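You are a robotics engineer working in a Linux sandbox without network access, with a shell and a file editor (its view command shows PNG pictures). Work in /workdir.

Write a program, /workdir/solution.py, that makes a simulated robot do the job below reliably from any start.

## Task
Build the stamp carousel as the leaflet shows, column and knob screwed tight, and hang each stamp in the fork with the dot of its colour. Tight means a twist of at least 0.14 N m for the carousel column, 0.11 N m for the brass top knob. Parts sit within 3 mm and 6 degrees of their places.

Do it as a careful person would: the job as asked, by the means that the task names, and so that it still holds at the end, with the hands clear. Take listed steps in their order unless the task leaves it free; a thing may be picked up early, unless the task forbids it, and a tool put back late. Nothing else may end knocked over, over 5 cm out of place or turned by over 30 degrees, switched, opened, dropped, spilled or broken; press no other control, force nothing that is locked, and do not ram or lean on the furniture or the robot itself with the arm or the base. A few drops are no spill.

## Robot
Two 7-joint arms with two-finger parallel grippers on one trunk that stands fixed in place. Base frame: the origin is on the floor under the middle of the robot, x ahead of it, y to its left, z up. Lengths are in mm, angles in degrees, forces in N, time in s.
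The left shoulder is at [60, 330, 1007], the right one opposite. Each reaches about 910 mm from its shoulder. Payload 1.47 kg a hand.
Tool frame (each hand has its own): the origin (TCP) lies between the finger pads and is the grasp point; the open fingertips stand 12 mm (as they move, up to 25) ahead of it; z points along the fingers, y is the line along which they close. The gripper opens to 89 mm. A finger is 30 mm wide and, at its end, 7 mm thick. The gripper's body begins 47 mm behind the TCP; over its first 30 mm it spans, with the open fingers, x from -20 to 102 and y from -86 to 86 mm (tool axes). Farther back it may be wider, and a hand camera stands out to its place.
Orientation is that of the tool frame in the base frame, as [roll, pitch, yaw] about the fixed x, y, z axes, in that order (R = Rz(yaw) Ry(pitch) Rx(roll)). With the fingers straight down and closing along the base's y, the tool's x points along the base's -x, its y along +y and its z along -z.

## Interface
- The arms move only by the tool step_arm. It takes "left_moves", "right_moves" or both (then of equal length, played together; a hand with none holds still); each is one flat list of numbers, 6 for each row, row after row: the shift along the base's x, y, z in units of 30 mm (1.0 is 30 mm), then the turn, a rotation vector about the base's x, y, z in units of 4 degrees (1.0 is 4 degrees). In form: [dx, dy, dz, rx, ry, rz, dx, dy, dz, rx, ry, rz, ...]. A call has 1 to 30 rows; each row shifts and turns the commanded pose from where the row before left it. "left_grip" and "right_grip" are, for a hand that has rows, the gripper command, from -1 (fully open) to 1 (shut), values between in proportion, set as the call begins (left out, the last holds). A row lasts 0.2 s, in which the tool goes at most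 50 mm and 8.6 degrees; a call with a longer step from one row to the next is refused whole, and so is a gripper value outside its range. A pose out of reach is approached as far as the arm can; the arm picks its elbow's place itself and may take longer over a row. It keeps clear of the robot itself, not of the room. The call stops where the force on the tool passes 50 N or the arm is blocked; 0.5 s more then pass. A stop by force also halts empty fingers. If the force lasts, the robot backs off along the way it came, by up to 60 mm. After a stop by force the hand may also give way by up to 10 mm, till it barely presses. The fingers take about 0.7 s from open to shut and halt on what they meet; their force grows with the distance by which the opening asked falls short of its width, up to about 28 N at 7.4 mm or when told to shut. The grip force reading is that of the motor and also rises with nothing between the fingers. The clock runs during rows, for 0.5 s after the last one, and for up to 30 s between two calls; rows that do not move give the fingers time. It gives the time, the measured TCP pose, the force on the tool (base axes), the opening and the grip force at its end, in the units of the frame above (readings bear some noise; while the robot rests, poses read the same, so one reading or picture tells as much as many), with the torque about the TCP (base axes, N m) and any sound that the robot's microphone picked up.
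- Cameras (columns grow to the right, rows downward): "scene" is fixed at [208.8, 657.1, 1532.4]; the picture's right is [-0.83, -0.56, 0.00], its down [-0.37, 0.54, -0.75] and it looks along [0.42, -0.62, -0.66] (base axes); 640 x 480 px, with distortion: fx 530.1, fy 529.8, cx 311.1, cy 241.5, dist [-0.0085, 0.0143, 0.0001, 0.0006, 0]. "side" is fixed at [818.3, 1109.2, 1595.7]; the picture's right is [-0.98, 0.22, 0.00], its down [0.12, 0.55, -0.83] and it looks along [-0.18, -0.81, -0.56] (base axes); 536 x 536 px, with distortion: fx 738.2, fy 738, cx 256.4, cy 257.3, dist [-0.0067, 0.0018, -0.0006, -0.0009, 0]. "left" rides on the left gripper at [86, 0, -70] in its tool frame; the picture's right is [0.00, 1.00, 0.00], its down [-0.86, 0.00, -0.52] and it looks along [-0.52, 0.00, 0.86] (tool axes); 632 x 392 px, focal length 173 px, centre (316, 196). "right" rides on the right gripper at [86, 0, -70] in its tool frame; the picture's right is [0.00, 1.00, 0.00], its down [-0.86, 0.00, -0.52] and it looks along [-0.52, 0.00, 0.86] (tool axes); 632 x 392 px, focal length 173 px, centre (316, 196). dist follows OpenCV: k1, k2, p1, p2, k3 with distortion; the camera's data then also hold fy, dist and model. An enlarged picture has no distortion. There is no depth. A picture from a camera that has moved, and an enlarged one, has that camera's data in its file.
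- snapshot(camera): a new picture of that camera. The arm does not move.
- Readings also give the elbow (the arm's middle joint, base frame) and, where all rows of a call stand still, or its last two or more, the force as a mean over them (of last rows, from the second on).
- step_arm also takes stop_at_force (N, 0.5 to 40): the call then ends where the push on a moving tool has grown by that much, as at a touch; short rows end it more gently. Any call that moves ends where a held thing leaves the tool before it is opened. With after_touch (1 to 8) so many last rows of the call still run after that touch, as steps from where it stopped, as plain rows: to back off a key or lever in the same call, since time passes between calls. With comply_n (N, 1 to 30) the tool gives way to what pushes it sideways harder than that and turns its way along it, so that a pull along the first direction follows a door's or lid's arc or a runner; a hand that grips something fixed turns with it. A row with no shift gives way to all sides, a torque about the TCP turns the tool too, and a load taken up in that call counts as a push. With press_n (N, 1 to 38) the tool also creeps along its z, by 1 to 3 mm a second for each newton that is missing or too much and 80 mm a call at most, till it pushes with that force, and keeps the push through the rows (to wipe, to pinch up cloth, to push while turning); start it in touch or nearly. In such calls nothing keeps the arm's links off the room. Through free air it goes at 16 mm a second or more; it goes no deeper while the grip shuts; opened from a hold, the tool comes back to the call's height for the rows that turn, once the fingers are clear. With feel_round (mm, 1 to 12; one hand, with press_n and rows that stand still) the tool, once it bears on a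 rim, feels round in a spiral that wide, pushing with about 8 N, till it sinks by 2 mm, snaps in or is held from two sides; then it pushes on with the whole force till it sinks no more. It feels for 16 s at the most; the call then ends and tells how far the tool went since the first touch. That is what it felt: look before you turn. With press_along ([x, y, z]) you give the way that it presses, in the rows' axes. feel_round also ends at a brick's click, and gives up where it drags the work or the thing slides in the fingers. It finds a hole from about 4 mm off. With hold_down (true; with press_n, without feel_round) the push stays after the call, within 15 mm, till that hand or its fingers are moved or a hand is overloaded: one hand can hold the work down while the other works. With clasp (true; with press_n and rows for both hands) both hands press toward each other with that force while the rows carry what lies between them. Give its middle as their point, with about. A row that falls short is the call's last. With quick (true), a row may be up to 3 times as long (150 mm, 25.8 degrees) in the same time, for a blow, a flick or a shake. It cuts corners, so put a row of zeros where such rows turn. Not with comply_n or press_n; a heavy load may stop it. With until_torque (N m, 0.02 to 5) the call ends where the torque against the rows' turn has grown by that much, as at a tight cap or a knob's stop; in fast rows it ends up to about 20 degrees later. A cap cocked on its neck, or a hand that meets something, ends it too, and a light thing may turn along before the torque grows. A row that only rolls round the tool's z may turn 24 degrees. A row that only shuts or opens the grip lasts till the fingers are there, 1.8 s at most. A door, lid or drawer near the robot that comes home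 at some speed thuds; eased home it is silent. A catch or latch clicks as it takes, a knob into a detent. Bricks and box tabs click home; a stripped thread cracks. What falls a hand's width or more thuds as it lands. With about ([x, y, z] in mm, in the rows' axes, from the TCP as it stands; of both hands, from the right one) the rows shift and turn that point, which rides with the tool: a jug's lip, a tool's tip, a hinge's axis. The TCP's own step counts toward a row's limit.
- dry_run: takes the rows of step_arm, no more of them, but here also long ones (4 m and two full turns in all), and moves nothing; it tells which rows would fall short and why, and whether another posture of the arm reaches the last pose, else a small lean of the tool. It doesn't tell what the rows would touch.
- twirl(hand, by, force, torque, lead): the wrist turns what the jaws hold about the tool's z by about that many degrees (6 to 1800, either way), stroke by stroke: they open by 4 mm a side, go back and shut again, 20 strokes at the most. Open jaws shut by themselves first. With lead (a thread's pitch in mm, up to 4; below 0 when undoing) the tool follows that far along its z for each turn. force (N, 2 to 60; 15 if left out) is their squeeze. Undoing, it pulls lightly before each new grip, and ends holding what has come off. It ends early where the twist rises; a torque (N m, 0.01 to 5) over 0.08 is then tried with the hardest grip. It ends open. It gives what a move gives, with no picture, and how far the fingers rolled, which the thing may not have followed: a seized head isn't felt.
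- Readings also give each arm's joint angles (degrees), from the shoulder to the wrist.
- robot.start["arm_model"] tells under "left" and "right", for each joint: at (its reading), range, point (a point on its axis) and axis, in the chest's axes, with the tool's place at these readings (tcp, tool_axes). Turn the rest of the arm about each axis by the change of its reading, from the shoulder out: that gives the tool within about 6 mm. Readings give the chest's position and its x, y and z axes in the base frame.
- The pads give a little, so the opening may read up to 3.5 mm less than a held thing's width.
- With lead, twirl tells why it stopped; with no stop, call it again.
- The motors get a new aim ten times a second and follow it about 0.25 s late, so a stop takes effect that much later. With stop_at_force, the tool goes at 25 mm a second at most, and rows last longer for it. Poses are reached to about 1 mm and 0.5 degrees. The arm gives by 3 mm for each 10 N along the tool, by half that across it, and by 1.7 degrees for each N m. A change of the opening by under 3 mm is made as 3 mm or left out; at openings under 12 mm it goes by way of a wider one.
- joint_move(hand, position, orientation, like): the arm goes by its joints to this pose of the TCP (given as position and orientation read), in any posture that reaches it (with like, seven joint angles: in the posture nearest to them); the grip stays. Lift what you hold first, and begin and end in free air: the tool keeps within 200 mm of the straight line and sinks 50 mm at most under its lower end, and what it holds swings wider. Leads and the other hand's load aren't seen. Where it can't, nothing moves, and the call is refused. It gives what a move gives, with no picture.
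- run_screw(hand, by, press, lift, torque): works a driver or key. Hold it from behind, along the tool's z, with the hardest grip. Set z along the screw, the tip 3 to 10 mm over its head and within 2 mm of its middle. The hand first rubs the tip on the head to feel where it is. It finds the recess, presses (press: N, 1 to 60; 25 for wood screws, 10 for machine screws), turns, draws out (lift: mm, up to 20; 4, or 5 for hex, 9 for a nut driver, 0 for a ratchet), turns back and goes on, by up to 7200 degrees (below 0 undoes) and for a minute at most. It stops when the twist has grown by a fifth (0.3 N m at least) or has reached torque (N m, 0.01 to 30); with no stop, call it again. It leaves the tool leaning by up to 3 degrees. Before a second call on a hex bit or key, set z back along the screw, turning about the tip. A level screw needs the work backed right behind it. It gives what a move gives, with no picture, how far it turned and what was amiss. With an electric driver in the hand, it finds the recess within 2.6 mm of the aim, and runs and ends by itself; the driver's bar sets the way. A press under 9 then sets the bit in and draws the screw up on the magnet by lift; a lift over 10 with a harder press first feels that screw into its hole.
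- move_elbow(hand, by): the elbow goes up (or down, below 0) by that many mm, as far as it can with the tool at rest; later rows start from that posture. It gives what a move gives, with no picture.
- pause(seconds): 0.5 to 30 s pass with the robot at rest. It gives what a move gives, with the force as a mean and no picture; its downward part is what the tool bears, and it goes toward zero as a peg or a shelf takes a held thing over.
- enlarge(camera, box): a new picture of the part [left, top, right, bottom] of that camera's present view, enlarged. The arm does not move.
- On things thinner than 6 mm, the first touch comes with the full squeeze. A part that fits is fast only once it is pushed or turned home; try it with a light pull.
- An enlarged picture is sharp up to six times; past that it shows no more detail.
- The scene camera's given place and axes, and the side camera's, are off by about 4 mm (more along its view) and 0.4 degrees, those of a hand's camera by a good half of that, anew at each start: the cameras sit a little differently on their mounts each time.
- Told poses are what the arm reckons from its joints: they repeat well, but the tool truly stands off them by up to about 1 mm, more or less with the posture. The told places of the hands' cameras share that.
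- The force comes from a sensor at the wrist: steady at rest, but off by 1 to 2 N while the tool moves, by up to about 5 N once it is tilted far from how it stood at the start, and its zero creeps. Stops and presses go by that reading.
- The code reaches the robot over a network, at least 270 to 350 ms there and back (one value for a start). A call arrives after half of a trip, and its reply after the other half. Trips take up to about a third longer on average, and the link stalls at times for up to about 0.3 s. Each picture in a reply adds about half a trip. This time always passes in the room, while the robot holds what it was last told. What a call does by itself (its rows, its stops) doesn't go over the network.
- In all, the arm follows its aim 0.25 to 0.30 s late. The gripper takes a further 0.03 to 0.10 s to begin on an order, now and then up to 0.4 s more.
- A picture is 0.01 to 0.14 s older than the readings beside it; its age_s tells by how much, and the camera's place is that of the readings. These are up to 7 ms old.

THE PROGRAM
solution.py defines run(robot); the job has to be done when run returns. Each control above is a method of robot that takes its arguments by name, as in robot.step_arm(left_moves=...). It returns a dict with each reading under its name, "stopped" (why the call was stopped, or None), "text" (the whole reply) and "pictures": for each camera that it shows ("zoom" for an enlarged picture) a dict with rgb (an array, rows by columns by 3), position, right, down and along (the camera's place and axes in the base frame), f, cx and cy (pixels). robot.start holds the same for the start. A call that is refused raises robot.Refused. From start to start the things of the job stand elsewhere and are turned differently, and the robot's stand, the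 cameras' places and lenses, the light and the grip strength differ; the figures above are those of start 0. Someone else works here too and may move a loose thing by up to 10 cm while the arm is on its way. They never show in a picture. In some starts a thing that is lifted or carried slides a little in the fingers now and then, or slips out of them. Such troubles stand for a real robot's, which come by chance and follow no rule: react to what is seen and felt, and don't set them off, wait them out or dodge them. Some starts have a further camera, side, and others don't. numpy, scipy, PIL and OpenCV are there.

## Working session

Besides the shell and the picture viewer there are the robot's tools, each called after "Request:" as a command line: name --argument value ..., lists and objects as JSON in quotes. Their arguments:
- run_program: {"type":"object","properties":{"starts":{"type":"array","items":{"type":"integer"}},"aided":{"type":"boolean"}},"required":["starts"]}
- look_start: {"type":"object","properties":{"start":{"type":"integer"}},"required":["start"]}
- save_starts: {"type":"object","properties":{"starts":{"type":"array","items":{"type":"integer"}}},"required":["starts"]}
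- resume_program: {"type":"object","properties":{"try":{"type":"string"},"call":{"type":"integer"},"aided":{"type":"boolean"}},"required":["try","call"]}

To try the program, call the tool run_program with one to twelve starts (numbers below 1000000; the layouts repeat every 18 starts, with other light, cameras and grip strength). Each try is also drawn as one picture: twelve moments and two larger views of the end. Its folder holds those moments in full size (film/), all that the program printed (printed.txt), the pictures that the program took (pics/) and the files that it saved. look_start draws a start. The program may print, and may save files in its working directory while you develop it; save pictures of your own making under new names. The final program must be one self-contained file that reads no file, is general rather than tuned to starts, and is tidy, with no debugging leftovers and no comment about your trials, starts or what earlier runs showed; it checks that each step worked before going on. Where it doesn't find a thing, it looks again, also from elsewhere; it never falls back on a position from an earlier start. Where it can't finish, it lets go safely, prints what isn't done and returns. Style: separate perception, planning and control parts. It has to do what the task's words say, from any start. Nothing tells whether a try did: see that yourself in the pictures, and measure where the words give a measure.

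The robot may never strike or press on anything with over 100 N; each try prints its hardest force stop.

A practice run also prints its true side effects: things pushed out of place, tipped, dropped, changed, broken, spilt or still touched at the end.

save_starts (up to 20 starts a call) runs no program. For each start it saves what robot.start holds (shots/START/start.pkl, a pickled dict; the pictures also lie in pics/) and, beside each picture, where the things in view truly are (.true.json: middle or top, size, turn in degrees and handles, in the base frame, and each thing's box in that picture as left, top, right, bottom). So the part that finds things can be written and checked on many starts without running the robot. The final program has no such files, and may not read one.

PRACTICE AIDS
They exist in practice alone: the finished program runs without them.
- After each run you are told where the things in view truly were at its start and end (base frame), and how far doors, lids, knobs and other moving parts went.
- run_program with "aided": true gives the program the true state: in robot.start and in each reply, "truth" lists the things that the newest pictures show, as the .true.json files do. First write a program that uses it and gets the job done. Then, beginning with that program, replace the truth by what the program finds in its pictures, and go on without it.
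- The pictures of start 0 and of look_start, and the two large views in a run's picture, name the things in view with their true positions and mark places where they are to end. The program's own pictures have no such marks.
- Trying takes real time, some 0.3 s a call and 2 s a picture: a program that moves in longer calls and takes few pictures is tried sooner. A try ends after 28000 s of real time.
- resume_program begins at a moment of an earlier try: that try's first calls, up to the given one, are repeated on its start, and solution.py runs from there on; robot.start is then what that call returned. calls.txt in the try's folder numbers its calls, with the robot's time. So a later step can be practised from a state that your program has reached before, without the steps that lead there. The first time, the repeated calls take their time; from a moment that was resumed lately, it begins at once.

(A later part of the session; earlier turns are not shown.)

```bash
cd /workdir && sed -n 331,546p src/p2_perception.py
```

```text
                    slope = [across(picture, rim, normals, motion + 0.01 * np.eye(6)[k]) - now for k in free]
                    slopes.append(np.array(slope).T / 0.01 / scale[:, None])
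                    misses.append(miss / scale)
                    weights.append(weight)
            slope, miss, weight = np.concatenate(slopes), np.concatenate(misses), np.concatenate(weights)
            change, prior = np.zeros(len(free)), 1 / np.array(doubt, float)[free] ** 2
            for _ in range(6):
                trust = weight / (1 + ((miss - slope @ change) / (span / 4)) ** 2) / 0.5 ** 2
                change = np.linalg.solve(slope.T @ (slope * trust[:, None]) + np.diag(prior),
                                         slope.T @ (trust * miss) - prior * motion[free])
            motion[free] += change
        return moved(motion)


def nearest_edges(picture, paint, pixels, normals, spans):
    """Along each normal: how many pixels off the likeliest edge lies, and a weight for it."""
    spans = np.maximum(spans, 2.0)
    ticks = np.linspace(-1.5, 1.5, 37)
    line = pixels[:, None] + (spans[:, None] * ticks)[..., None] * normals[:, None]
    aside = 1.5 * np.c_[-normals[:, 1], normals[:, 0]][:, None]
    profile = sum(sample(picture.image, line + k * aside) for k in (-1, 0, 1)) / 3
    jump = np.linalg.norm(profile[:, 6:] - profile[:, :-6], axis=2) / np.exp(picture.camera.table_tint[2])
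    like = sample(picture.likeness(paint), line - 1.5 * normals[:, None])[:, :-6]
    ticks = ticks[3:-3]
    peaks = (jump[:, 1:-1] >= jump[:, :-2]) & (jump[:, 1:-1] >= jump[:, 2:])
    merit = (np.sqrt(jump) * (0.15 + like) * np.exp(-ticks ** 2))[:, 1:-1] * peaks
    best, rows = merit.argmax(1) + 1, np.arange(len(pixels))
    before, peak, after = jump[rows, best - 1], jump[rows, best], jump[rows, best + 1]
    between = np.clip(0.5 * (before - after) / np.minimum(before - 2 * peak + after, -1e-9), -1, 1)
    weight = ramp(peak, 0.01, 0.1) * (0.15 + 0.85 * like[rows, best]) * peaks.any(1)
    return (ticks[best] + between * (ticks[1] - ticks[0])) * spans, weight


def around(place, radius):
    return place[0] - radius, place[0] + radius, place[1] - radius, place[1] + radius


def lattice(xs, ys, zs):
    return np.stack(np.meshgrid(xs, ys, zs), -1).reshape(-1, 3)


def grid(radius, step):
    ticks = np.arange(-radius, radius + step / 2, step)
    return lattice(ticks, ticks, 0.0)


def find_leaflet(scene, pictures):
    look = Look(scene, scene.leaflet, pictures)
    stances = [frame((0, 0, TABLE + 4), yaw, LEAFLET_LEAN) for yaw in (-6, -3, 0, 3, 6)]
    found = look.search(stances, (600, 950, -400, 400), 10.0)
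    if not found or found[0][0] < 0.3:
        return None
    _, pose = look.best_turn(found[0][1], np.arange(-3, 3.1, 0.75), grid(12.5, 2.5), partial(look.match, slack=3.0))
    return look.fit(pose, (5, 5, 0, 0, 0, 2), reach=4.0)


def find_foot_roughly(scene, pictures):
    """The foot's pose in pictures of cameras that are not calibrated yet."""
    found = Look(scene, scene.foot, pictures).search([frame(TABLE * UP)], WORK_AREA, 6.0)
    return found[0][1] if found and found[0][0] > 0.3 else None


def calibrate_camera(scene, pictures):
    """Fit the camera's error and the foot's place to views of the foot. Returns whether they agree."""
    camera, looks = pictures[0].camera, [Look(scene, scene.foot, [picture]) for picture in pictures]
    guess = np.r_[np.zeros(6), scene.foot.place[:2]]

    def misses(guess, spots, depth_weight):
        eyes = [picture.tool @ CAMERA_MOUNT @ nudge(guess[:6]) for picture in pictures]
        miss = np.array([carry(inverse(eye), (*guess[6:], TABLE)) for eye in eyes]) - spots
        return miss - (1 - depth_weight) * unit(spots) * dot(miss, unit(spots))

    def strain(guess, *measured):
        return np.r_[misses(guess, *measured).ravel() / 0.2, guess[:6] / (3, 3, 4, 0.3, 0.3, 0.3)]

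    # How far off the foot is shows in its size, but only once its rim is followed all round.
    for radius, depth_weight in ((12, 0.0), (4, 0.0), (0, 0.3), (0, 0.3)):
        poses = [look.best_turn(frame((*guess[6:], TABLE)), (0,), grid(radius, 1.0))[1] for look in looks]
        poses = [look.fit(pose, (3, 3, 10 * depth_weight, 0, 0, 0)) for look, pose in zip(looks, poses)]
        clarity = min(look.clarity(pose)[0] for look, pose in zip(looks, poses))
        spots = np.array([carry(inverse(picture.eye), pose[:3, 3]) for picture, pose in zip(pictures, poses)])
        guess = least_squares(strain, guess, args=(spots, depth_weight), loss="soft_l1", f_scale=3).x
        camera.error = nudge(guess[:6])
    if clarity < 0.4 or np.linalg.norm(misses(guess, spots, depth_weight), axis=1).max() > 3:
        camera.error = np.eye(4)
        return False
    scene.foot.pose = frame((*guess[6:], TABLE))
    return True


def find_resting(scene, part, pictures, area, stance):
    """The (score, pose) of a part that rests on the table in this stance, turned any way."""
    look = Look(scene, part, pictures)
    if 30 < lean_of(stance) < 150:
        rough_yaws, fine_yaws = range(0, 360, 15), range(-12, 13, 3)
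    else:
        rough_yaws, fine_yaws = range(0, 180, 45) if part in scene.stamps else (0,), part.yaws
    step = 3.0 if part.radius < 50 and len(rough_yaws) < 10 else 4.5
    found = look.search([frame(TABLE * UP, yaw) @ stance for yaw in rough_yaws], area, step)
    if not found:
        return 0.0, None
    count, shifts = 2 if len(rough_yaws) < 10 else 8, grid(6, 1.0)
    if part is scene.column:
        count, shifts = 12, grid(24 if len(fine_yaws) == 1 else 10, 1.0)
    poses = [look.best_turn(pose, fine_yaws, shifts)[1] for _, pose in found[:count]]
    pose = look.fit(max(poses, key=look.credit), (3, 3, 0, 0, 0, 8 * (len(fine_yaws) > 1)))
    return look.credit(pose), pose


def find_near(scene, part, pictures, pose, radius, yaws=(0,)):
    """The (score, pose) of a part that may have shifted or turned a little on its level."""
    look = Look(scene, part, pictures)
    pose = look.fit(look.best_turn(pose, yaws, grid(radius, 1.0))[1], (3, 3, 0, 0, 0, 3 * (len(yaws) > 1)))
    return look.clarity(pose)[0], pose


def find_hanging(scene, stamp, picture, span):
    """The pose of a stamp in its fork, turned as its block and its label are seen to be, if they show clearly."""
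    sharpness, pose = Look(scene, stamp, [picture]).square_up(stamp.pose, span, 4.0)
    if sharpness < 10:
        return stamp.pose
    return pose @ frame(yaw=180 * (label_evidence(scene, stamp, [picture], pose) < -0.6))


def has_gone(scene, part, picture):
    """Whether the part's place is in plain view and shows nothing of it."""
    look, is_plain = Look(scene, part, [picture]), part is scene.column
    in_view = picture.shows(look.covers[0], carry(part.pose, part.skin)).mean() > 0.8
    if not in_view or picture.scale(part.place) < (0.6 if is_plain else 0.42):
        return False
    has_paint = not is_plain and look.colouring(part.pose, grid(3, 3)).max() > 0.3
    return not has_paint and look.clarity(part.pose, grid(4, 1)).max() < 0.3


def find_in_fingers(scene, picture):
    """The (score, grasp) of the held part. It mostly has only spun or sunk; more takes clear evidence."""
    part, grasp = picture.load
    look, before = Look(scene, part, [picture]), picture.tool @ grasp
    held = carry(inverse(grasp), (fingertip(picture.opening) - 9) * UP) * UP
    grip = carry(before, held)
    upright, pivot = frame(grip, yaw_of(picture.tool)), picture.tool @ frame(carry(grasp, held))
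    can_spin = len(part.yaws) > 1 and lean_of(before) < 30

    def rate(pose, shifts):
        change = carry(pose, part.corners[::5]) + shifts[:, None] - carry(before, part.corners[::5])
        change = np.linalg.norm(change, axis=2).max(1)
        return look.clarity(pose, shifts) - 0.05 * ramp(change, 1.5, 4) - 0.003 * change

    def shifts_of(xs, ys, zs):
        return lattice(xs, ys, zs) @ upright[:3, :3].T

    spins = range(-18, 19, 2) if can_spin else (0,)
    score, pose = look.best_turn(before, spins, shifts_of(0, (-0.5, 0, 0.5), np.arange(-22, 2, 0.5)), rate)
    swings = [pivot @ frame(pitch=swing) @ inverse(pivot) @ pose for swing in np.arange(-20, 21, 2)]
    shifts = shifts_of(np.arange(-6, 7), (-1, 0, 1), np.arange(-8, 9))
    swung_score, swung = best_of(look.best_turn(each, (0,), shifts, rate) for each in swings)
    if swung_score > max(1.4 * score, 0.4):
        pose = look.fit(swung, (0.7, 0.3, 0.7, 0.3, 1.0, 3.0 * can_spin), pivot)
        score = look.clarity(pose)[0]
    else:
        pose = look.fit(pose, (0, 0.5, 1.0, 0.5, 0.5, 2.0 * can_spin), upright)
        sunk, spun = (carry(pose, held) - grip) * UP, yaw_of(pose @ inverse(before)) * can_spin
        score, pose = look.clarity(pose)[0], frame(grip + sunk, spun) @ frame(-grip) @ before
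    if can_spin and part in scene.stamps:
        pose = look.square_up(pose, 25)[1]
    return score, inverse(picture.tool) @ pose


def find_dangling(scene, picture):
    """The (score, grasp) of a column that hangs by its pin, swung any way between the fingertips."""
    look, options = Look(scene, scene.column, [picture]), []
    for swing in range(-50, 51, 2):
        pivot = picture.tool @ frame(FINGERTIP * UP, pitch=swing)
        shifts = lattice(np.arange(-13, 14), 0, np.arange(16) + abs(swing) / 6) @ pivot[:3, :3].T
        score, pose = look.best_turn(pivot @ frame(COLUMN_SHOULDER * UP, roll=180), (0,), shifts)
        options.append((score - 0.0005 * abs(swing), inverse(picture.tool) @ pose))
    return best_of(options)


def label_evidence(scene, stamp, pictures, pose):
    """Above zero if the label is on the -y face of a stamp at this pose, below zero if on the other.

    A label shows by the lack of paint. A shaded one looks black, so on the black stamp its lettering counts."""
    evidence, xs = 0.0, np.linspace(-14, 14, 29)
    for picture, cover in Look(scene, stamp, pictures):
        for side in (-1, 1):
            face = carry(pose, [[(x, STAMP_BLOCK[1] * side, z) for z in (8, 10, 12)] for x in xs])
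            facing = side * pose[:3, 1] @ unit(picture.eye[:3, 3] - face.mean((0, 1)))
            weight = ramp(facing, 0.25, 0.5) * ramp(picture.shows(cover, face).mean(), 0.85, 1.0)
            labelled = ramp(sample(picture.likeness(stamp.paint), picture.project(face)).mean(), 0.4, 0.1)
            plain = 1 - labelled
            if stamp.paint == "black":
                tints = sample(picture.tints, picture.project(face)).reshape(len(xs), -1)
                ripple = (tints - np.polyval(np.polyfit(xs, tints, 1), xs[:, None])).std(0).reshape(3, 3)
                lettered = ramp(np.median(np.linalg.norm(ripple, axis=1)), 0.11, 0.18)
                sharp = ramp(picture.scale(pose[:3, 3]), 1.0, 1.6)
                labelled, plain = max(labelled, lettered * sharp), min(plain, 1 - lettered) * sharp
            evidence += side * weight * (plain - labelled)
    return float(evidence)


def read_dots(scene, pictures, pose):
    """The wheel's pose, turned by sixths so that its dots agree with those seen before; notes their colours."""
    misfits, paints = np.zeros((6, len(COLOURS))), np.array([PAINTS[colour] for colour in COLOURS])
    for picture, cover in Look(scene, scene.wheel, pictures):
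        for k in range(6):
            spot = carry(pose, DOT_RING * heading(60 * k) + grid(2, 2) + (0, 0, PLATE))
            if picture.shows(cover, spot).all():
                tint = np.median(sample(picture.tints, picture.project(spot)), 0) - picture.camera.table_tint
                misfit = np.linalg.norm((tint - paints) * (1, 1, 0.4), axis=1)
                misfits[k] += np.minimum(misfit, 1.5) * min(picture.scale(spot[0]), 2.0)
    sums = [scene.dot_misfits + np.roll(misfits, -k, 0) for k in range(6)]
    sixths = int(np.argmin([total[linear_sum_assignment(total)].sum() + 0.01 * k for k, total in enumerate(sums)]))
    scene.dot_misfits = sums[sixths]
    scene.forks = {COLOURS[colour]: 60.0 * k for k, colour in zip(*linear_sum_assignment(sums[sixths]))}
    return pose @ frame(yaw=60 * sixths)
```

```bash
cd /workdir && cat src/p5_job.py | sed -n 1,340p
```

```text
# ======================================================================================
# The job
# ======================================================================================

SURVEY = {"right": [(470, -60, 1120, 0, 35), (450, -330, 1120, 0, 35)],
          "left": [(450, 330, 1120, 0, 35), (470, 60, 1120, 0, 35)]}
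SECOND_SURVEY = {"right": [(560, -230, 1120, 0, 35), (370, -130, 1120, 0, 35), (400, -470, 1120, 0, 35)],
                 "left": [(400, 470, 1120, 0, 35), (370, 130, 1120, 0, 35), (560, 230, 1120, 0, 35)]}
SURVEY_BOX = (96, 0, 536, 273)
PARKED = {"left": (400, 500, 1130, 25, 0), "right": (400, -500, 1130, -25, 0)}
# For calibrating: the hand's turn and tilt, the distance, and where in the picture the foot shall lie.
FOOT_VIEWS = ((0, 30, 270, (-14, 20)), (0, 30, 370, (-26, -20)), (-110, 0, 270, None), (-60, 0, 235, None),
              (0, 0, 270, (0, 0)), (60, 0, 235, (0, 0)), (110, 0, 270, None))
FORK_SPARE, FORK_PLAY = 3.0, 1.2   # how far from its seat the fork's end is felt for, and how far the end is from it
# The thread's lead, how high over its seat the part stands when put on, and the twist that counts as tight.
THREADS = {"column": (1.25, 5.5, 0.14), "knob": (1.0, 6.0, 0.11)}


def extent(part, pose, margin=0.0):
    """Points that span a part at this pose, for framing a picture."""
    corners = carry(pose, np.concatenate([solid.corners for solid in part.marks]))
    return np.concatenate([corners + margin * heading(angle) for angle in (0, 90, 180, 270)])


class Job:
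    def __init__(self, robot):
        readings = dict(robot.start)
        self.arms = {hand: Arm(robot, hand, readings) for hand in SHOULDERS}
        self.arm = None
        self.scene = Scene()
        self.uncalibrated = list(SHOULDERS)
        self.chance = np.random.default_rng(0)
        self.unhung = list(self.scene.stamps)
        self.shaken = set()     # the stamps not seen from the side since the wheel was last turned
        self.is_troubled = False
        self.failures = 0       # in the step at hand; plans are varied the more, the more there were

    # ---- getting about ----

    def travel(self, goal):
        arm = self.arm
        arm.lift_elbow()
        plan, stride = (plan_low_route, 18.0) if arm.load else (plan_route, 36.0)
        arm.follow(plan(self.scene, arm.hand, arm.q, np.asarray(goal, float), arm.opening, arm.load), stride)

    def park(self):
        arm = self.arm
        if arm:
            try:
                self.travel(PARKED[arm.hand])
            except Trouble:
                if not arm.is_tangled or arm.q[2] < 1080:
                    raise
            arm.untangle(PARKED[arm.hand])
            self.arm = None

    def use(self, hand):
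        """One arm works at a time; the other waits at its side."""
        if self.arm is not self.arms[hand] or self.arm.is_tangled:
            self.park()
            self.arm = self.arms[hand]
        return self.arm

    def nearest_arm(self, part):
        """The arm at work if it is near enough to look at the part, else the one that is nearer."""
        spans = {hand: max(np.linalg.norm(part.place - SHOULDERS[hand]), 700) for hand in SHOULDERS}
        return self.use(min(self.this_arm_first(spans), key=spans.get))

    def this_arm_first(self, hands):
        return sorted(hands, key=lambda hand: self.arms[hand] is not self.arm)

    # ---- finding and measuring ----

    def survey(self, poses):
        pictures = []
        for hand in self.this_arm_first(poses):
            arm = self.use(hand)
            for q in poses[hand]:
                self.travel(q)
                pictures.append(arm.picture(box=SURVEY_BOX))
            if hand in self.uncalibrated:
                learn_table_tint(pictures[-len(poses[hand]):])
        return pictures

    def get_ready(self):
        """Find the leaflet and the foot, and on the foot how each hand's camera sits on its mount."""
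        scene = self.scene
        for hand in self.this_arm_first(SHOULDERS):
            self.use(hand).rise(1130 - self.arm.q[2])
        pictures = self.survey(SECOND_SURVEY if self.failures % 2 else SURVEY)
        scene.leaflet.pose = scene.foot.pose = None
        scene.leaflet.pose = find_leaflet(scene, pictures)
        scene.foot.pose = find_foot_roughly(scene, pictures)
        if scene.leaflet.pose is None or scene.foot.pose is None:
            raise Trouble("the leaflet or the foot was not found")
        for hand in self.this_arm_first(self.uncalibrated):
            self.calibrate(hand)

    def calibrate(self, hand):
        arm, scene, pictures = self.use(hand), self.scene, []
        for turn, tilt, distance, sight in FOOT_VIEWS:
            wish = (0, 0, 0, bearing(hand, scene.foot.place) + turn, tilt)
            self.travel(plan_viewpoint(scene, hand, arm.view, scene.foot, wish, distance, (tilt,), sight))
            pictures.append(arm.picture(extent(scene.foot, scene.foot.pose, 14)))
        if not calibrate_camera(scene, pictures):
            raise Trouble("the %s camera's views of the foot don't agree" % hand)
        self.uncalibrated.remove(hand)

    def take_stock(self):
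        """Find all the parts, before any hand goes low."""
        scene, pictures = self.scene, []
        for poses in (SURVEY, SECOND_SURVEY):
            missing = [part for part in scene.parts if part.pose is None]
            pictures += self.survey(poses) if missing else []
            for part in missing:
                self.look_for(part, pictures, WORK_AREA)
        if scene.column.pose is None:
            self.find(scene.column)
        scene.note_table()

    def look_for(self, part, pictures, area, stances=(UPRIGHT,), least=None):
        """Look for a part in an area of the table, and note what is seen of it."""
        found = [find_resting(self.scene, part, pictures, area, stance) for stance in stances]
        score, pose = max(found, key=lambda option: option[0] + 0.08 * (option is found[0]))
        if score < (least or part.least_clarity):
            return False
        self.note(part, pose, pictures)
        return True

    def note(self, part, pose, pictures):
        """Take over a new pose, keeping track of the label's side and the forks' colours."""
        scene, before = self.scene, part.pose
        if part in scene.stamps and lean_of(pose) > 30:
            part.label = 0.0
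        elif part in scene.stamps:
            if before is not None and abs(wrap(yaw_of(pose) - yaw_of(before))) > 90:
                pose = pose @ frame(yaw=180)
            if before is None or part.is_lost or part.mismatch(pose) > 16:
                part.label = 0.0
            part.label += label_evidence(scene, part, pictures, pose)
            if part.label < 0:
                pose, part.label = pose @ frame(yaw=180), -part.label
        if part is scene.wheel:
            pose = read_dots(scene, pictures, pose)
        if before is not None and (part.mounted or part is scene.foot):
            for other in scene.placed():
                if other in scene.stamps and other.mounted:
                    other.pose = pose @ inverse(before) @ other.pose
                elif other is not part and (other.mounted or other is scene.foot):
                    other.pose = frame(pose[:3, 3] - before[:3, 3]) @ other.pose
        part.pose, part.is_lost = pose, False

    def look_at(self, part, distance, margin, wish, sides=()):
        """A picture of a part from over it or from one of these sides, with the hand turned about as wished."""
        arm, tilts = self.arm, (0, 15, 30, 45) if sides else (0, 15, 30)
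        self.travel(plan_viewpoint(self.scene, arm.hand, arm.view, part, wish, distance, tilts, sides=sides))
        return arm.picture(extent(part, part.pose, margin))

    def look_twice(self, part, distance, margin, slope=None):
        """Two pictures of a part with the hand turned either way: from over it, or at a slope from two sides."""
        arm, pictures = self.nearest_arm(part), []
        arm.open(89)
        toward = bearing(arm.hand, part.place) + self.chance.uniform(-12, 12)
        for way in (-1, 1) if arm.q[3] < toward else (1, -1):
            sides = [slant(toward + 115 * way, slope)] if slope else ()
            pictures.append(self.look_at(part, distance, margin, (0, 0, 0, toward + 40 * way, 15), sides))
        return pictures

    def look_at_side(self, stamp, faces):
        """A picture of one of these long faces of a stamp's block: -1 for that with the label, 1 for the other."""
        arm, swing = self.nearest_arm(stamp), self.chance.uniform(-20, 20)
        sides = [slant(yaw_of(stamp.pose) + 90 * face + swing, 48) for face in faces]
        wish = (0, 0, 0, bearing(arm.hand, stamp.place), 20)
        return self.look_at(stamp, 190 if stamp.mounted else 240, 20, wish, sides)

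    def look_round(self, part, radius):
        """Look for a part, standing or fallen, within a radius of where it is believed to be."""
        part.is_lost = True
        pictures = self.look_twice(part, 200 + radius, radius + part.height / 2, 66)
        return self.look_for(part, pictures, around(part.spot, radius), self.scene.stances(part))

    def find(self, part):
        """Look for a part round where it was, then all over the table."""
        pictures = []
        if part.pose is not None and self.look_round(part, 130):
            return
        for poses in (SURVEY, SECOND_SURVEY):
            pictures += self.survey(poses)
            for stances in ([UPRIGHT], self.scene.stances(part)[1:]):
                part.is_lost = True
                if stances and self.look_for(part, pictures, WORK_AREA, stances, 0.35) and self.look_round(part, 30):
                    return
        part.is_lost = True
        raise Trouble("the %s was not found" % part.name)

    def read_label(self, stamp):
        """Look at a stamp's long faces until it is clear which one bears the label."""
        for faces in ((-1, 1), (-1,), (1,)):
            if stamp.label <= 0.6 and not stamp.is_fallen:
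                if not self.look_for(stamp, [self.look_at_side(stamp, faces)], around(stamp.place, 15)):
                    self.find(stamp)

    def gone_things(self, but):
        """The loose things that are in plain view and not where they were."""
        scene, picture = self.scene, self.arm.picture()
        return [part for part in scene.placed(without=[scene.leaflet, *but])
                if not part.mounted and not part.is_lost and has_gone(scene, part, picture)]

    def measure_load(self, finder=find_in_fingers, margin=12):
        """See how the part sits in the fingers now."""
        arm = self.arm
        part, grasp = arm.load
        score, grasp = finder(self.scene, arm.picture(extent(part, arm.tool @ grasp, margin)))
        if score > 0.25:
            arm.load = (part, grasp)

    def measure_carousel(self, wish):
        """Measure the topmost piece of the carousel from close by; the rest goes along with it."""
        scene = self.scene
        base = scene.wheel if scene.wheel.mounted else scene.column if scene.column.mounted else scene.foot
        distance = {scene.foot: 190, scene.column: 210, scene.wheel: 150}[base]
        pictures = [self.look_at(base, distance, 12, wish + (0, 0, 0, turn, 0)) for turn in (40, -40)]
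        self.note_carousel(base, pictures)

    def note_carousel(self, base, pictures):
        yaws = range(-28, 29, 4) if base is self.scene.wheel else (0,)
        score, pose = find_near(self.scene, base, pictures, base.pose, 7, yaws)
        if score < base.least_clarity:
            self.scene.foot.is_lost = True
            raise Trouble("the %s is not where it was" % base.name)
        self.note(base, pose, pictures)

    def feel_top(self, part):
        """How high over its seat the column, the wheel or the knob is felt to be; None if it isn't there."""
        scene, believed = self.scene, part.pose
        highest = RIMS[part.name][0][0] if part.is_lost else 0.0
        part.pose = scene.seat(part) @ frame(highest * UP)
        try:
            hand, q = plan_upright(scene, part, self.arm.hand if self.arm else None)
            arm, q[2] = self.use(hand), scene.seat(part)[2, 3] + part.height + FINGERTIP
            self.travel(within_reach(hand, [raised(q, highest + 14)])[0])
            arm.open(15 if part is scene.wheel else 0)
            arm.move(raised(q, highest + 10))
            is_there = arm.feel(raised(q, -9), 2.5)
            height = arm.q[2] - q[2] if is_there else None
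            arm.rise(20)
        finally:
            part.pose = believed
        return height

    def review(self, latest):
        """Look at the carousel from above and note the stamps that don't hang as they should. The latest
        is seen from the side too, and on a full wheel all are, since they may creep round while it turns."""
        scene = self.scene
        pictures = self.look_twice(scene.wheel, 190, 45)
        self.note_carousel(scene.wheel, pictures)
        for stamp in scene.stamps:
            if stamp.mounted or stamp.is_lost:
                seat = scene.seat(stamp)
                if stamp.mounted:
                    seat = frame(seat[:3, 3], yaw_of(stamp.pose))
                below = frame(on_table(seat[:3, 3])) if stamp.mounted else stamp.pose
                stamp.mounted, stamp.is_lost = True, True
                score, pose = find_near(scene, stamp, pictures, seat, 19)
                stamp.mounted, stamp.is_lost = score > 0.35, score <= 0.35
                stamp.pose = frame(pose[:3, 3], yaw_of(seat)) if stamp.mounted else below
        due = {latest} | (self.shaken if all(stamp.mounted for stamp in scene.stamps) else set())
        for stamp in sorted(due, key=lambda stamp: (scene.forks[stamp.paint] - scene.forks[latest.paint]) % 360):
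            if stamp.mounted and scene.off_seat(stamp) < 6:
                picture = self.look_at_side(stamp, (-1 if scene.misturn(stamp) < 90 else 1,))
                stamp.pose = find_hanging(scene, stamp, picture, 90 if stamp is latest else 15)
                self.shaken.discard(stamp)
        self.unhung = [stamp for stamp in scene.stamps if not scene.hangs_right(stamp)]

    # ---- taking and putting ----

    def grip(self, part, grasp, width):
        """From over the part, go down and shut the fingers on it where it is this wide."""
        arm, opening = self.arm, self.arm.opening
        goal, middle = holding_pose(part, part.pose, grasp), inverse(grasp)[:3, 3]
        arm.move(raised(goal, hover_for(part) - 20))
        is_touched = arm.feel(goal, 4.0, 4.0)
        if is_touched and arm.q[2] > goal[2] + 5:
            mishap = "the fingers met something on the way to the " + part.name
        else:
            arm.play([raised(arm.q, 1.5) if is_touched else goal])
            grasp = inverse(arm.tool) @ part.pose
            arm.set_fingers(0)
            mishap = abs(arm.opening - width) > 3.5 and "the grip on the %s failed" % part.name
        if mishap:
            arm.open(opening)
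            arm.move(raised(goal, hover_for(part)))
            part.is_lost = not part.mounted
            raise Trouble(mishap)
        arm.load, arm.grip_width = (part, frame((0, -carry(grasp, middle)[1], 0)) @ grasp), arm.opening
        part.pose, part.mounted = None, False

    def pick(self, part, plan, checked):
        """Take the part. Returns False, with the hand empty, if things stand otherwise than planned."""
        arm, planned = self.use(plan.hand), part.pose
        arm.open(opening_for(part, plan.width))
        self.travel(raised(holding_pose(part, planned, plan.grasp), hover_for(part)))
        moved = self.gone_things(but=[part, *checked])
        if not self.look_for(part, [arm.picture(extent(part, planned, 14))], around(part.spot, 12), [part.stance()]):
            moved.append(part)
        for other in moved:
            checked.add(other)
            self.find(other)
        if moved or part.mismatch(planned) > 6:
            return False
        self.grip(part, plan.grasp, plan.width or part.width)
        arm.rise(CARRY_HEIGHTS[0], 10.0)
        self.measure_load()
        return True

    def release(self):
        """Open the fingers, note where the part stays, and rise clear of it."""
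        arm = self.arm
        part, grasp = arm.load
        part.pose = arm.tool @ grasp
        arm.open(min(arm.opening + 22, 89))
        lowest = carry(arm.tool, hand_skin(int(arm.opening)))[:, 2].min()
        arm.rise(carry(part.pose, part.corners)[:, 2].max() - lowest + 18)

    def set_down(self, target):
        """Lower the held part at the target until the table bears it, and let go."""
        arm = self.arm
        part = arm.load[0]
        self.travel(raised(holding_pose(part, target, arm.load[1]), CARRY_HEIGHTS[0]))
        self.measure_load()
        goal = holding_pose(part, target, arm.load[1])
        arm.move(np.r_[goal[:2], max(arm.q[2], goal[2] + 10), goal[3:]])
        if not arm.feel(raised(goal, 5), 3.0, 3.0) and not arm.feel(raised(goal, -25), 2.5):
            raise Trouble("the table was not felt under the " + part.name)
        is_as_planned = abs(arm.q[2] - goal[2]) < 5 and lean_of(target) < 30
        self.release()
        part.pose = frame(part.spot, yaw_of(part.pose) * (len(part.yaws) > 1))
        part.is_lost = not is_as_planned
```

```bash
cd /workdir && cat src/p5_job.py | sed -n 341,667p
```

```text
    def doubt(self, shape=None):
        """Random costs, so that a plan that has failed is not made again."""
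        return self.chance.uniform(0, 3 * self.failures, shape)

    def plan_carry(self, part, turn_costs, keep_off):
        if part.is_fallen:
            return plan_righting(self.scene, part, self.doubt)
        if part.heights[0] > 3:
            keep_off = self.scene.foot
        bias = self.doubt((len(SHOULDERS), len(LEANS), len(SPINS)))
        bias += np.array([self.arms[hand] is not self.arm for hand in SHOULDERS])[:, None, None]
        return plan_transfer(self.scene, part, turn_costs, bias, keep_off)

    def fetch(self, part, turn_costs=None, keep_off=None):
        """Get the part into a hand that can mount it, by way of the table if need be; returns the pose
        that it is to have. With keep_off, it is only put down again, away from that thing."""
        scene, checked, measured_by = self.scene, set(), None
        for _ in range(9):
            for lost in (scene.foot, part):
                if lost.pose is None or lost.is_lost:
                    self.find(lost)
            if part in scene.stamps and not keep_off:
                self.read_label(part)
            try:
                plan = self.plan_carry(part, turn_costs, keep_off)
            except Crowded:
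                if keep_off or not (self.make_room(part) or self.drag_out(part)):
                    part.is_lost = True
                    raise
                continue
            if plan.is_final and measured_by != plan.hand:
                turn, measured_by = inverse(scene.seat(part)) @ plan.target, self.use(plan.hand).hand
                self.measure_carousel(holding_pose(part, plan.target, plan.grasp))
                plan.target = scene.seat(part) @ turn
            if self.pick(part, plan, checked):
                if plan.is_final:
                    return plan.target
                self.set_down(plan.target)
                if keep_off and np.linalg.norm(part.spot - keep_off.spot) > 120 + part.radius:
                    return None
            else:
                self.failures += 0.5
        raise Trouble("the %s could not be taken" % part.name)

    def make_room(self, part):
        """Move away the nearest loose thing that may be in the hand's way. Returns whether there was one."""
        scene = self.scene
        near = [other for other in scene.placed(without=[part, scene.leaflet, scene.foot])
                if not other.mounted and np.linalg.norm(other.spot - part.spot) < 110 + other.radius]
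        if near:
            self.fetch(min(near, key=lambda other: np.linalg.norm(other.spot - part.spot)), keep_off=part)
        return bool(near)

    def drag_out(self, part):
        """Pull a low part into the open, with the shut fingertips pressed on it. Returns whether it is low."""
        if not part.is_fallen and part is not self.scene.knob:
            return False
        part.is_lost = True
        hand, q, shift = plan_drag(self.scene, part, self.doubt)
        arm = self.use(hand)
        arm.open(0)
        self.travel(raised(q, DRAG_HOVER))
        if arm.feel(raised(q, -8), 2.5, 2.0):
            arm.play(arm.line(shifted(arm.q, shift), 3.0)[1:], press_n=4.0, press_along=[0.0, 0.0, -1.0])
            part.pose = frame(shift / 2) @ part.pose
        arm.rise(DRAG_HOVER, 10.0)
        return True

    def retake(self, part):
        """Take a part that sits askew or too high on the carousel, and lift it a little."""
        hand, grasp = plan_retake(self.scene, part, self.doubt)
        arm = self.use(hand)
        arm.open(opening_for(part))
        self.travel(within_reach(hand, [raised(holding_pose(part, part.pose, grasp), hover_for(part))])[0])
        self.grip(part, grasp, part.width)
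        arm.feel(raised(arm.q, 5), 6.0, 2.5)

    # ---- the leaflet's steps ----

    def poke(self, aim, start, depth):
        """From a height over the aim, lower the held part to a lesser one. Returns where the hand got."""
        arm = self.arm
        arm.play(arm.line(np.r_[arm.q[:2], aim[2] + start, arm.q[3:]], 4.0)[1:])
        arm.play([raised(aim, start)])
        arm.feel(raised(aim, depth), 3.0, 1.0 if start - depth < 10 else 1.4)
        return arm.tool[:3, 3]

    def thread_on(self, part, seat, rest):
        """Put the held part on its peg, where it comes to rest so high over its seat. Where it catches
        on a rim, it is lifted and tried at the likeliest other spot."""
        arm, rims = self.arm, RIMS[part.name]
        top, last = rims[0][0], rims[-1][0]
        self.travel(within_reach(arm.hand, [raised(holding_pose(part, seat, arm.load[1]), top + 24)])[0])
        self.measure_load()
        goal, free_force = holding_pose(part, seat, arm.load[1]), arm.reading("force")
        # A touch well off the middle tells how high the peg's top really is.
        beside = shifted(goal, (rims[0][1] + 2.5) * heading(goal[3] + 90))
        felt = self.poke(beside, top + 10, top - 6)[2] - top
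        if abs(felt - goal[2]) > 4.5:
            raise Trouble("the %s's peg was not felt where it should be" % part.name)
        goal[2], search = felt, PegSearch([gap for _, gap in rims])
        for _ in range(20):
            offset = self.poke(shifted(goal, search.best_offset()), top + 2.5, last - 3.5) - goal[:3]
            if offset[2] < last - 1.5:
                arm.sink(goal[2] + rest, free_force)
                if arm.q[2] - goal[2] < rest + min(5.0, (last - rest) / 2):
                    return
            if offset[2] > top + 1:
                goal[2] += offset[2] - top
            search.note_catch(offset, int(np.argmin([abs(offset[2] - height) for height, _ in rims])))
        raise Trouble("the %s would not go on" % part.name)

    def mount(self, part, rest, turn_costs=0 * SPINS):
        """Put a part on the carousel and let go; the peg's place as it was felt is taken over."""
        scene = self.scene
        is_lost_at_seat = part.is_lost and part.pose is not None and np.linalg.norm(part.spot - scene.foot.spot) < 15
        height = self.feel_top(part) if is_lost_at_seat else None
        if height is None:
            seat = self.fetch(part, turn_costs)
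        else:
            seat = scene.seat(part) @ frame(yaw=yaw_of(part.pose))
            part.pose, part.is_lost = frame(height * UP) @ seat, False
            self.retake(part)
        self.thread_on(part, seat, rest)
        held = self.arm.tool @ self.arm.load[1]
        self.note(scene.foot, frame(on_table(held[:3, 3])), [])
        part.pose, part.mounted = scene.seat(part) @ frame(rest * UP, yaw_of(held)), True
        self.arm.open(opening_for(part))

    def fasten(self, part):
        """Put on the column or the knob, screw it tight, and see that it has gone right down."""
        scene = self.scene
        lead, rest, tight = THREADS[part.name]
        if not part.mounted:
            self.mount(part, rest)
        hand, q = plan_upright(scene, part, self.arm.hand if self.arm else None)
        arm = self.use(hand)
        arm.open(opening_for(part))
        if np.linalg.norm(arm.q[:3] - q[:3]) > 12:
            self.travel(raised(q, hover_for(part)))
        arm.move(np.r_[q[:3], arm.q[3], 0])
        for _ in range(int(rest / lead / 2) + 3):
            if arm.twirl(by=720, force=25, torque=tight + 0.06, lead=lead)["stopped"]:
                break
        part.pose = scene.seat(part)
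        twist = self.tighten(part, tight + 0.06)
        arm.open(opening_for(part))
        arm.rise(hover_for(part) - 10)
        if twist < tight + 0.015:
            raise Trouble("the %s took a twist of only %.2f N m" % (part.name, twist))
        height = self.feel_top(part)
        if height is None or height > 2.7:
            raise Trouble("the %s is not felt to be right down" % part.name)

    def tighten(self, part, aim):
        """Turn on with the hardest grip until the wrist feels the twist aimed at. Returns the most felt."""
        arm = self.arm
        arm.open(part.width + 10)
        q = plan_upright(self.scene, part, arm.hand)[1] + (0, 0, 0, 20, 0)
        arm.follow(np.array([arm.q, q]))
        slack, most = arm.twist(), 0.0
        arm.set_fingers(0)
        if abs(arm.opening - part.width) > 3.5:
            part.mounted, part.is_lost = False, True
            return 0.0
        for _ in range(16):
            arm.play([arm.q - (0, 0, 0, 2.5, 0)])
            most = max(most, abs(arm.twist() - slack))
            if most >= aim:
                break
        return most

    def put_wheel(self):
        """Move away what the wheel would overhang or crowd, and put it on the column."""
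        scene = self.scene
        scene.loading_side = plan_loading_side(scene)
        for part in [scene.knob, *scene.stamps]:
            if part.pose is not None and np.linalg.norm(part.spot - scene.foot.spot) < 132:
                self.fetch(part, keep_off=scene.foot)
        if not scene.wheel.mounted:
            self.mount(scene.wheel, 0.0, np.abs((SPINS - scene.loading_side + 30) % 60 - 30) / 6)
        self.arm.rise(hover_for(scene.wheel) - 10)

    def over_seat(self, stamp, height, outward):
        """The hand's pose with the held stamp so high over its seat, and so far out along its fork."""
        seat = self.scene.seat(stamp)
        return shifted(holding_pose(stamp, seat, self.arm.load[1]), height * UP - outward * seat[:3, 1])

    def slide_in(self, stamp):
        """Carry the stamp to the mouth of its fork, and along the fork to near its end."""
        self.fetch(stamp, np.where(SPINS == 0, 0, np.inf))
        arm = self.arm
        self.travel(self.over_seat(stamp, ENTRY_LIFT, ENTRY_RING - FORK_RING))
        self.measure_load()
        arm.move(self.over_seat(stamp, ENTRY_LIFT, ENTRY_RING - FORK_RING))
        if arm.feel(self.over_seat(stamp, ENTRY_LIFT, FORK_SPARE), 2.5, 2.5):
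            raise Trouble("the %s met something on its way into the fork" % stamp.name)

    def turn_wheel(self, stamp, waiting):
        """With the held stamp as a crank, turn the wheel so that a waiting one's fork faces the loading side."""
        arm, scene, start = self.arm, self.scene, self.arm.q
        turn = plan_wheel_turn(scene, arm.hand, start, stamp, waiting) if waiting else 0.0
        if turn:
            self.shaken = set(scene.stamps)
            arm.play(swung(scene, start, turn)[1:], stop_at_force=4.0)
            self.note(scene.wheel, scene.wheel.pose @ frame(yaw=arm.q[3] - start[3]), [])

    def put_home(self, stamp):
        """Feel for the end of the fork, lower the stamp until the wheel bears its head, and let go."""
        arm, outward = self.arm, -FORK_SPARE
        arm.follow(np.array([arm.q, unwound(arm.hand, self.over_seat(stamp, 6, FORK_SPARE))]), 4.0)
        if arm.feel(self.over_seat(stamp, 6, outward), 1.7, 0.6):
            outward = (self.over_seat(stamp, 6, 0) - arm.q)[:3] @ self.scene.seat(stamp)[:3, 1] + FORK_PLAY
            arm.play([self.over_seat(stamp, 6, outward)])
        if not arm.feel(self.over_seat(stamp, -6, outward), 2.0):
            raise Trouble("the wheel was not felt under the %s's head" % stamp.name)
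        self.release()
        stamp.mounted = True

    def bring_round(self, stamp):
        """If no hand reaches the stamp's fork, turn the wheel by a stamp that hangs in reach."""
        scene = self.scene
        for _ in range(3):
            cranks = [other for other in scene.stamps if other.mounted and other is not stamp]
            if not cranks or is_fork_in_reach(scene, stamp):
                return
            crank = min(cranks, key=scene.off_loading_side)
            self.retake(crank)
            self.turn_wheel(crank, [stamp])
            self.put_home(crank)
            self.review(crank)

    def hang(self, stamp):
        """Hang a stamp in its fork, or put it right there."""
        if stamp.mounted or stamp.is_lost:
            self.review(stamp)
        if stamp not in self.unhung:
            return
        self.bring_round(stamp)
        if stamp.mounted and self.scene.misturn(stamp) >= FORK_TURN:
            self.retake(stamp)
            self.put_back()
            stamp.label = 0.0
        if stamp.mounted:
            self.retake(stamp)
        else:
            self.slide_in(stamp)
            self.turn_wheel(stamp, [other for other in self.unhung if other is not stamp])
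        self.put_home(stamp)
        self.review(stamp)
        if stamp in self.unhung:
            raise Trouble("the %s does not hang right" % stamp.name)

    # ---- the whole ----

    def leave_wheel(self):
        """Draw a held stamp out of its fork, or from under the wheel."""
        arm = self.arm
        offset = (arm.tool @ arm.load[1])[:3, 3] - self.scene.wheel.place
        radius = np.hypot(*offset[:2])
        if radius < ENTRY_RING - 3 and offset[2] < 0:
            arm.feel(raised(arm.q, np.clip(PLATE - STAMP_HANG + ENTRY_LIFT - offset[2], 0.1, 12)), 4.0, 3.0)
            arm.feel(shifted(arm.q, offset * (1, 1, 0) * (ENTRY_RING / radius - 1)), 4.0, 3.0)

    def put_back(self):
        """Get the hand into free air, and put back on the table whatever it holds."""
        arm = self.arm
        if arm.load and arm.load[0] in self.scene.stamps and self.scene.wheel.mounted:
            self.leave_wheel()
        if arm.q[2] < 1100:
            arm.feel(within_reach(arm.hand, [raised(arm.q, 45)])[0], 6.0, 4.0)
        if arm.load:
            if arm.load[0] is self.scene.column and arm.opening < 15:
                self.measure_load(find_dangling, 70)
            if self.failures > 2:
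                self.use(arm.hand)
            self.set_down(plan_rest(self.scene, arm.hand, arm.q, arm.opening, arm.load))

    def attempt(self, step, tries=5):
        """Do a step, trying again after troubles. Returns whether it was done."""
        for self.failures in range(tries):
            try:
                if self.is_troubled and self.arm:
                    self.put_back()
                self.is_troubled = False
                step()
                return True
            except Trouble as trouble:
                self.is_troubled = True
                print("Trouble:", trouble)
        return False

    def build(self):
        """Follow the leaflet. Returns what is left undone."""
        scene = self.scene
        steps = [("find the foot", self.get_ready), ("find the parts", self.take_stock),
                 ("screw the column on", partial(self.fasten, scene.column)), ("put the wheel on", self.put_wheel),
                 ("screw the knob on", partial(self.fasten, scene.knob))]
        while steps and self.attempt(steps[0][1], tries=7):
            steps.pop(0)
        rounds = dict.fromkeys(scene.stamps, 0)
        while not steps and any(rounds[stamp] < 4 for stamp in self.unhung):
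            stamp = min(self.unhung, key=lambda stamp: (rounds[stamp], scene.off_loading_side(stamp)))
            rounds[stamp] += 1
            self.attempt(partial(self.hang, stamp), tries=3)
        return [name for name, _ in steps] + ["hang the " + stamp.name for stamp in self.unhung]

    def let_go(self):
        """The last resort: lower the load where it is until something bears it, and open the fingers."""
        arm = self.arm
        arm.feel(np.r_[arm.q[:2], TABLE + FINGERTIP, arm.q[3:]], 3.0, 3.0)
        self.release()

    def leave(self):
        """Put down what is held and take the hands away."""
        if not self.attempt(self.park) and self.arm.load:
            self.is_troubled = False
            self.attempt(self.let_go, tries=1)
            self.attempt(self.park)


def run(robot):
    job = Job(robot)
    undone = job.build()
    job.leave()
    print("Not done: " + ", ".join(undone) if undone else "The carousel is built.")
```

```bash
cd /workdir && diff src_v7/p3_planning.py src/p3_planning.py; grep -n "^def \|^class " src/p3_planning.py; cat dev/rp.py; cat tools/build.sh
```

```text
11a12
> DRAG_HOVER = 25.0                       # how far over a part the fingertips wait before and after pulling it
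429,430c430,431
< def rests(scene, hand, load, width, tilt, spots):
<     """Poses, the best first, at which the hand at this tilt can put down its load on one of the first spots."""
---
> def lowest_stance(load, width, tilt):
>     """The load's pose over the level z = 0 with the hand at this tilt as low as it can go; None if that is too high."""
435c436,444
<     stance = frame((drop - bottom) * UP - carry(tool @ grasp, part.balance * UP) * (1, 1, 0)) @ tool @ grasp
---
>     shift = (drop - bottom) * UP - carry(tool @ grasp, part.balance * UP) * (1, 1, 0)
>     return frame(shift) @ tool @ grasp if drop < 6 else None
> 
> 
> def rests(scene, hand, load, width, tilt, spots):
>     """Poses, the best first, at which the hand at this tilt can put down its load on one of the first spots."""
>     (part, grasp), stance = load, lowest_stance(load, width, tilt)
>     if stance is None:
>         return []
437c446
<     for drawback, spot in spots if drop < 6 else ():
---
>     for drawback, spot in spots:
492c501,503
<         options += [(cost + (tilt / 10) ** 2 + doubt(), hand, q, width, tilt) for tilt in tilts if -50 < tilt < 76]
---
>         load = part, inverse(tool_frame(q)) @ part.pose
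>         options += [(cost + (tilt / 10) ** 2 + doubt(), hand, q, width, tilt) for tilt in tilts
>                     if -50 < tilt < 76 and lowest_stance(load, width, tilt) is not None]
516a528,562
> 
> 
> def free_pulls(scene, part):
>     """(cost, shift) for the ways along the table on which a part meets nothing, the best first."""
>     skin, spine, found = carry(part.pose, part.skin), carry(part.pose, part.spine), []
>     for direction, length in itertools.product(SPINS, (45, 90)):
>         shift = length * heading(direction)
>         swept = skin + np.linspace(0, 1, 10)[:, None, None] * shift
>         gaps = np.min([solid.distance(carry(inverse(other.pose), swept)).min(1)
>                        for other in scene.placed([part]) for solid in other.bulk], 0)
>         if gaps.min() > min(gaps[0] - 1, 4):
>             rolling = np.linalg.norm(np.cross(heading(direction), part.pose[:3, 2])) * (len(part.yaws) == 1)
>             crowding = ramp(room(scene, part, spine + shift).mean(), 90, -30)
>             found.append((15 * crowding + drop_risk(scene, part, spine + shift).max() + 8 * rolling, shift))
>     return sorted(found, key=lambda option: option[0])
> 
> 
> def plan_drag(scene, part, doubt):
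>     """The hand, its pose and a shift, for pulling a part into the open with the shut fingertips pressed on it."""
>     skin, pulls, options = carry(part.pose, part.skin), free_pulls(scene, part)[:12], []
>     turns = np.array(list(itertools.product(SPINS, (-25, -12, 0, 15, 30, 45))), float)
>     tips = np.c_[-12 * np.sign(turns[:, 1]), 0 * turns[:, 1], np.full(len(turns), FINGERTIP)]
>     poses = np.c_[np.zeros((len(turns), 3)), turns]
>     poses[:, :3] = -np.einsum("nij,nj->ni", tool_frame(poses)[:, :3, :3], tips)
>     for height in [part.balance] + [height for height, turn in part.other_holds if turn == 0]:
>         spot = on_table(carry(part.pose, height * UP))
>         pressing = shifted(poses, (*spot[:2], skin[detour(skin, [spot]) < 10, 2].max()))
>         for hand, (drawback, shift) in itertools.product(SHOULDERS, pulls):
>             stages = [0 * UP, DRAG_HOVER * UP, shift / 2, shift, shift + DRAG_HOVER * UP]
>             costs = stage_costs(scene, hand, part, pressing, stages, 0, 10, 0)
>             options.append((costs.min() + drawback + doubt(), hand, pressing[costs.argmin()], shift))
>     cost, *plan = min(options, key=lambda option: option[0], default=[np.inf])
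>     if not np.isfinite(cost):
>         raise Crowded("no hand can get at the " + part.name)
>     return plan
18:class Crowded(Trouble):
22:class Posture:
52:def bearing(hand, place):
56:def unwound(hand, q):
62:def within_reach(hand, poses):
71:def loaded_skin(opening, load):
76:def clearance(scene, hand, poses, opening, load=None, without=()):
103:def measure(poses, stride, swing):
110:def resample(poses, walked, stops):
114:def refine(corners):
120:def stepped_back(scene, q, distance):
127:def plan_route(scene, hand, start, goal, opening, load=None):
160:def has_route(scene, hand, start, goal, width, load):
168:def drop_risk(scene, part, spots, heights=0.0):
175:def cheapest_path(points, costs, first, last):
192:def plan_low_route(scene, hand, start, goal, opening, load):
229:def slant(direction, slope):
234:def plan_viewpoint(scene, hand, view, part, wish, distance, tilts, sight=None, sides=()):
275:def opening_for(part, width=None):
280:def hover_for(part):
285:def grasp_frame(part, lean, spin):
294:def holding_pose(part, pose, grasp):
301:def stage_costs(scene, hand, part, poses, stages, spare=0.0, caution=0.0, opening=None):
319:def grasp_costs(scene, hand, part, pose, stages, leans, **options):
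329:def table_costs(scene, hand, part, pose, spare=0.0):
333:def entry_shift(scene, seat):
338:def seat_costs(scene, hand, part):
347:def is_fork_in_reach(scene, stamp):
351:def room(scene, part, spots):
362:def detour(spots, places):
366:def free_spots(scene, part, *near):
375:class Transfer:
383:def turn_table(first, second):
388:def cheapest(costs, hands):
394:def plan_transfer(scene, part, turn_costs, bias, keep_off=None):
430:def lowest_stance(load, width, tilt):
440:def rests(scene, hand, load, width, tilt, spots):
458:def plan_rest(scene, hand, q, width, load):
467:def lying_grasps(scene, part, height, turn):
487:def lying_transfers(scene, part, hand, q, width, tilt, spots):
495:def plan_tipping(scene, part, doubt):
510:def plan_righting(scene, part, doubt):
530:def free_pulls(scene, part):
545:def plan_drag(scene, part, doubt):
565:def plan_retake(scene, part, doubt):
577:def plan_loading_side(scene):
593:def swung(scene, q, turn):
599:def plan_wheel_turn(scene, hand, q, stamp, waiting):
613:def plan_upright(scene, part, hand_now):
628:class PegSearch:
exec(open('/workdir/dev/off.py').read())
def state(run,n):
    d=pickle.load(open('runs/%s/st/p%04d.pkl'%(run,n),'rb')); S=Scene(); by={p.name:p for p in S.parts}
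    for k,(a,b,c,e) in d['poses'].items():
        if k in by: by[k].pose,by[k].mounted,by[k].label,by[k].is_lost=a,b,c,e
    S.__dict__.update(d['scene']); cams={}
    if 'table_rim' not in d['scene']:
        e=pickle.load(open('runs/%s/st/step02.pkl'%run,'rb')); S.table_rim=ConvexHull(np.concatenate([carry(a,by[k].solids[0].corners) for k,(a,*_) in e['poses'].items() if a is not None])[:,:2]).equations
    for h in d['cams']: cams[h]=Camera(); cams[h].__dict__.update(d['cams'][h])
    loads={h:l and (by[l[0]],l[1]) for h,l in d['loads'].items()}
    return S,cams,loads,d['truth'],by
def pic(run,n,cams,loads=None):
    e=pickle.load(open('runs/%s/st/i%04d.pkl'%(run,n),'rb')); data=dict(e['data']); data['rgb']=cv2.imdecode(data['rgb'],1)
    p=Picture(cams[e['hand']],data,e['opening'],loads and loads[e['hand']]); p.rgb=data['rgb']; p.hand=e['hand']; p.n=n; return p
def pics(run): return sorted(int(f[-8:-4]) for f in glob.glob('runs/%s/st/i*.pkl'%run))
def save(name,ims,cols=2,scale=1.0):
    h=max(i.shape[0] for i in ims); w=max(i.shape[1] for i in ims); rows=-(-len(ims)//cols); out=np.zeros((rows*h,cols*w,3),np.uint8)
    for k,i in enumerate(ims):
        if i.ndim==2: i=np.dstack([(np.clip(i,0,1)*255).astype(np.uint8)]*3)
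        out[k//cols*h:k//cols*h+i.shape[0],k%cols*w:k%cols*w+i.shape[1]]=i
    cv2.imwrite('view/%s.png'%name,cv2.resize(out,None,fx=scale,fy=scale,interpolation=cv2.INTER_AREA))
def terr(part,pose,T):
    t=T.get(tname(part)); return carry(pose,(0,0,part.height/2))-t['centre']
#!/bin/bash
# build.sh final | dev [STOP] [RESUME tuple]
cd /workdir
cat src/p*.py > solution.py
if [ "$1" = dev ]; then printf '\n_STOP=%s\n_RESUME=%s\n_FAULT=%s\n' "${2:-None}" "${3:-None}" "${4:-None}" >> solution.py; cat dev/hooks.py >> solution.py; fi
python3 -m py_compile solution.py && echo built
```

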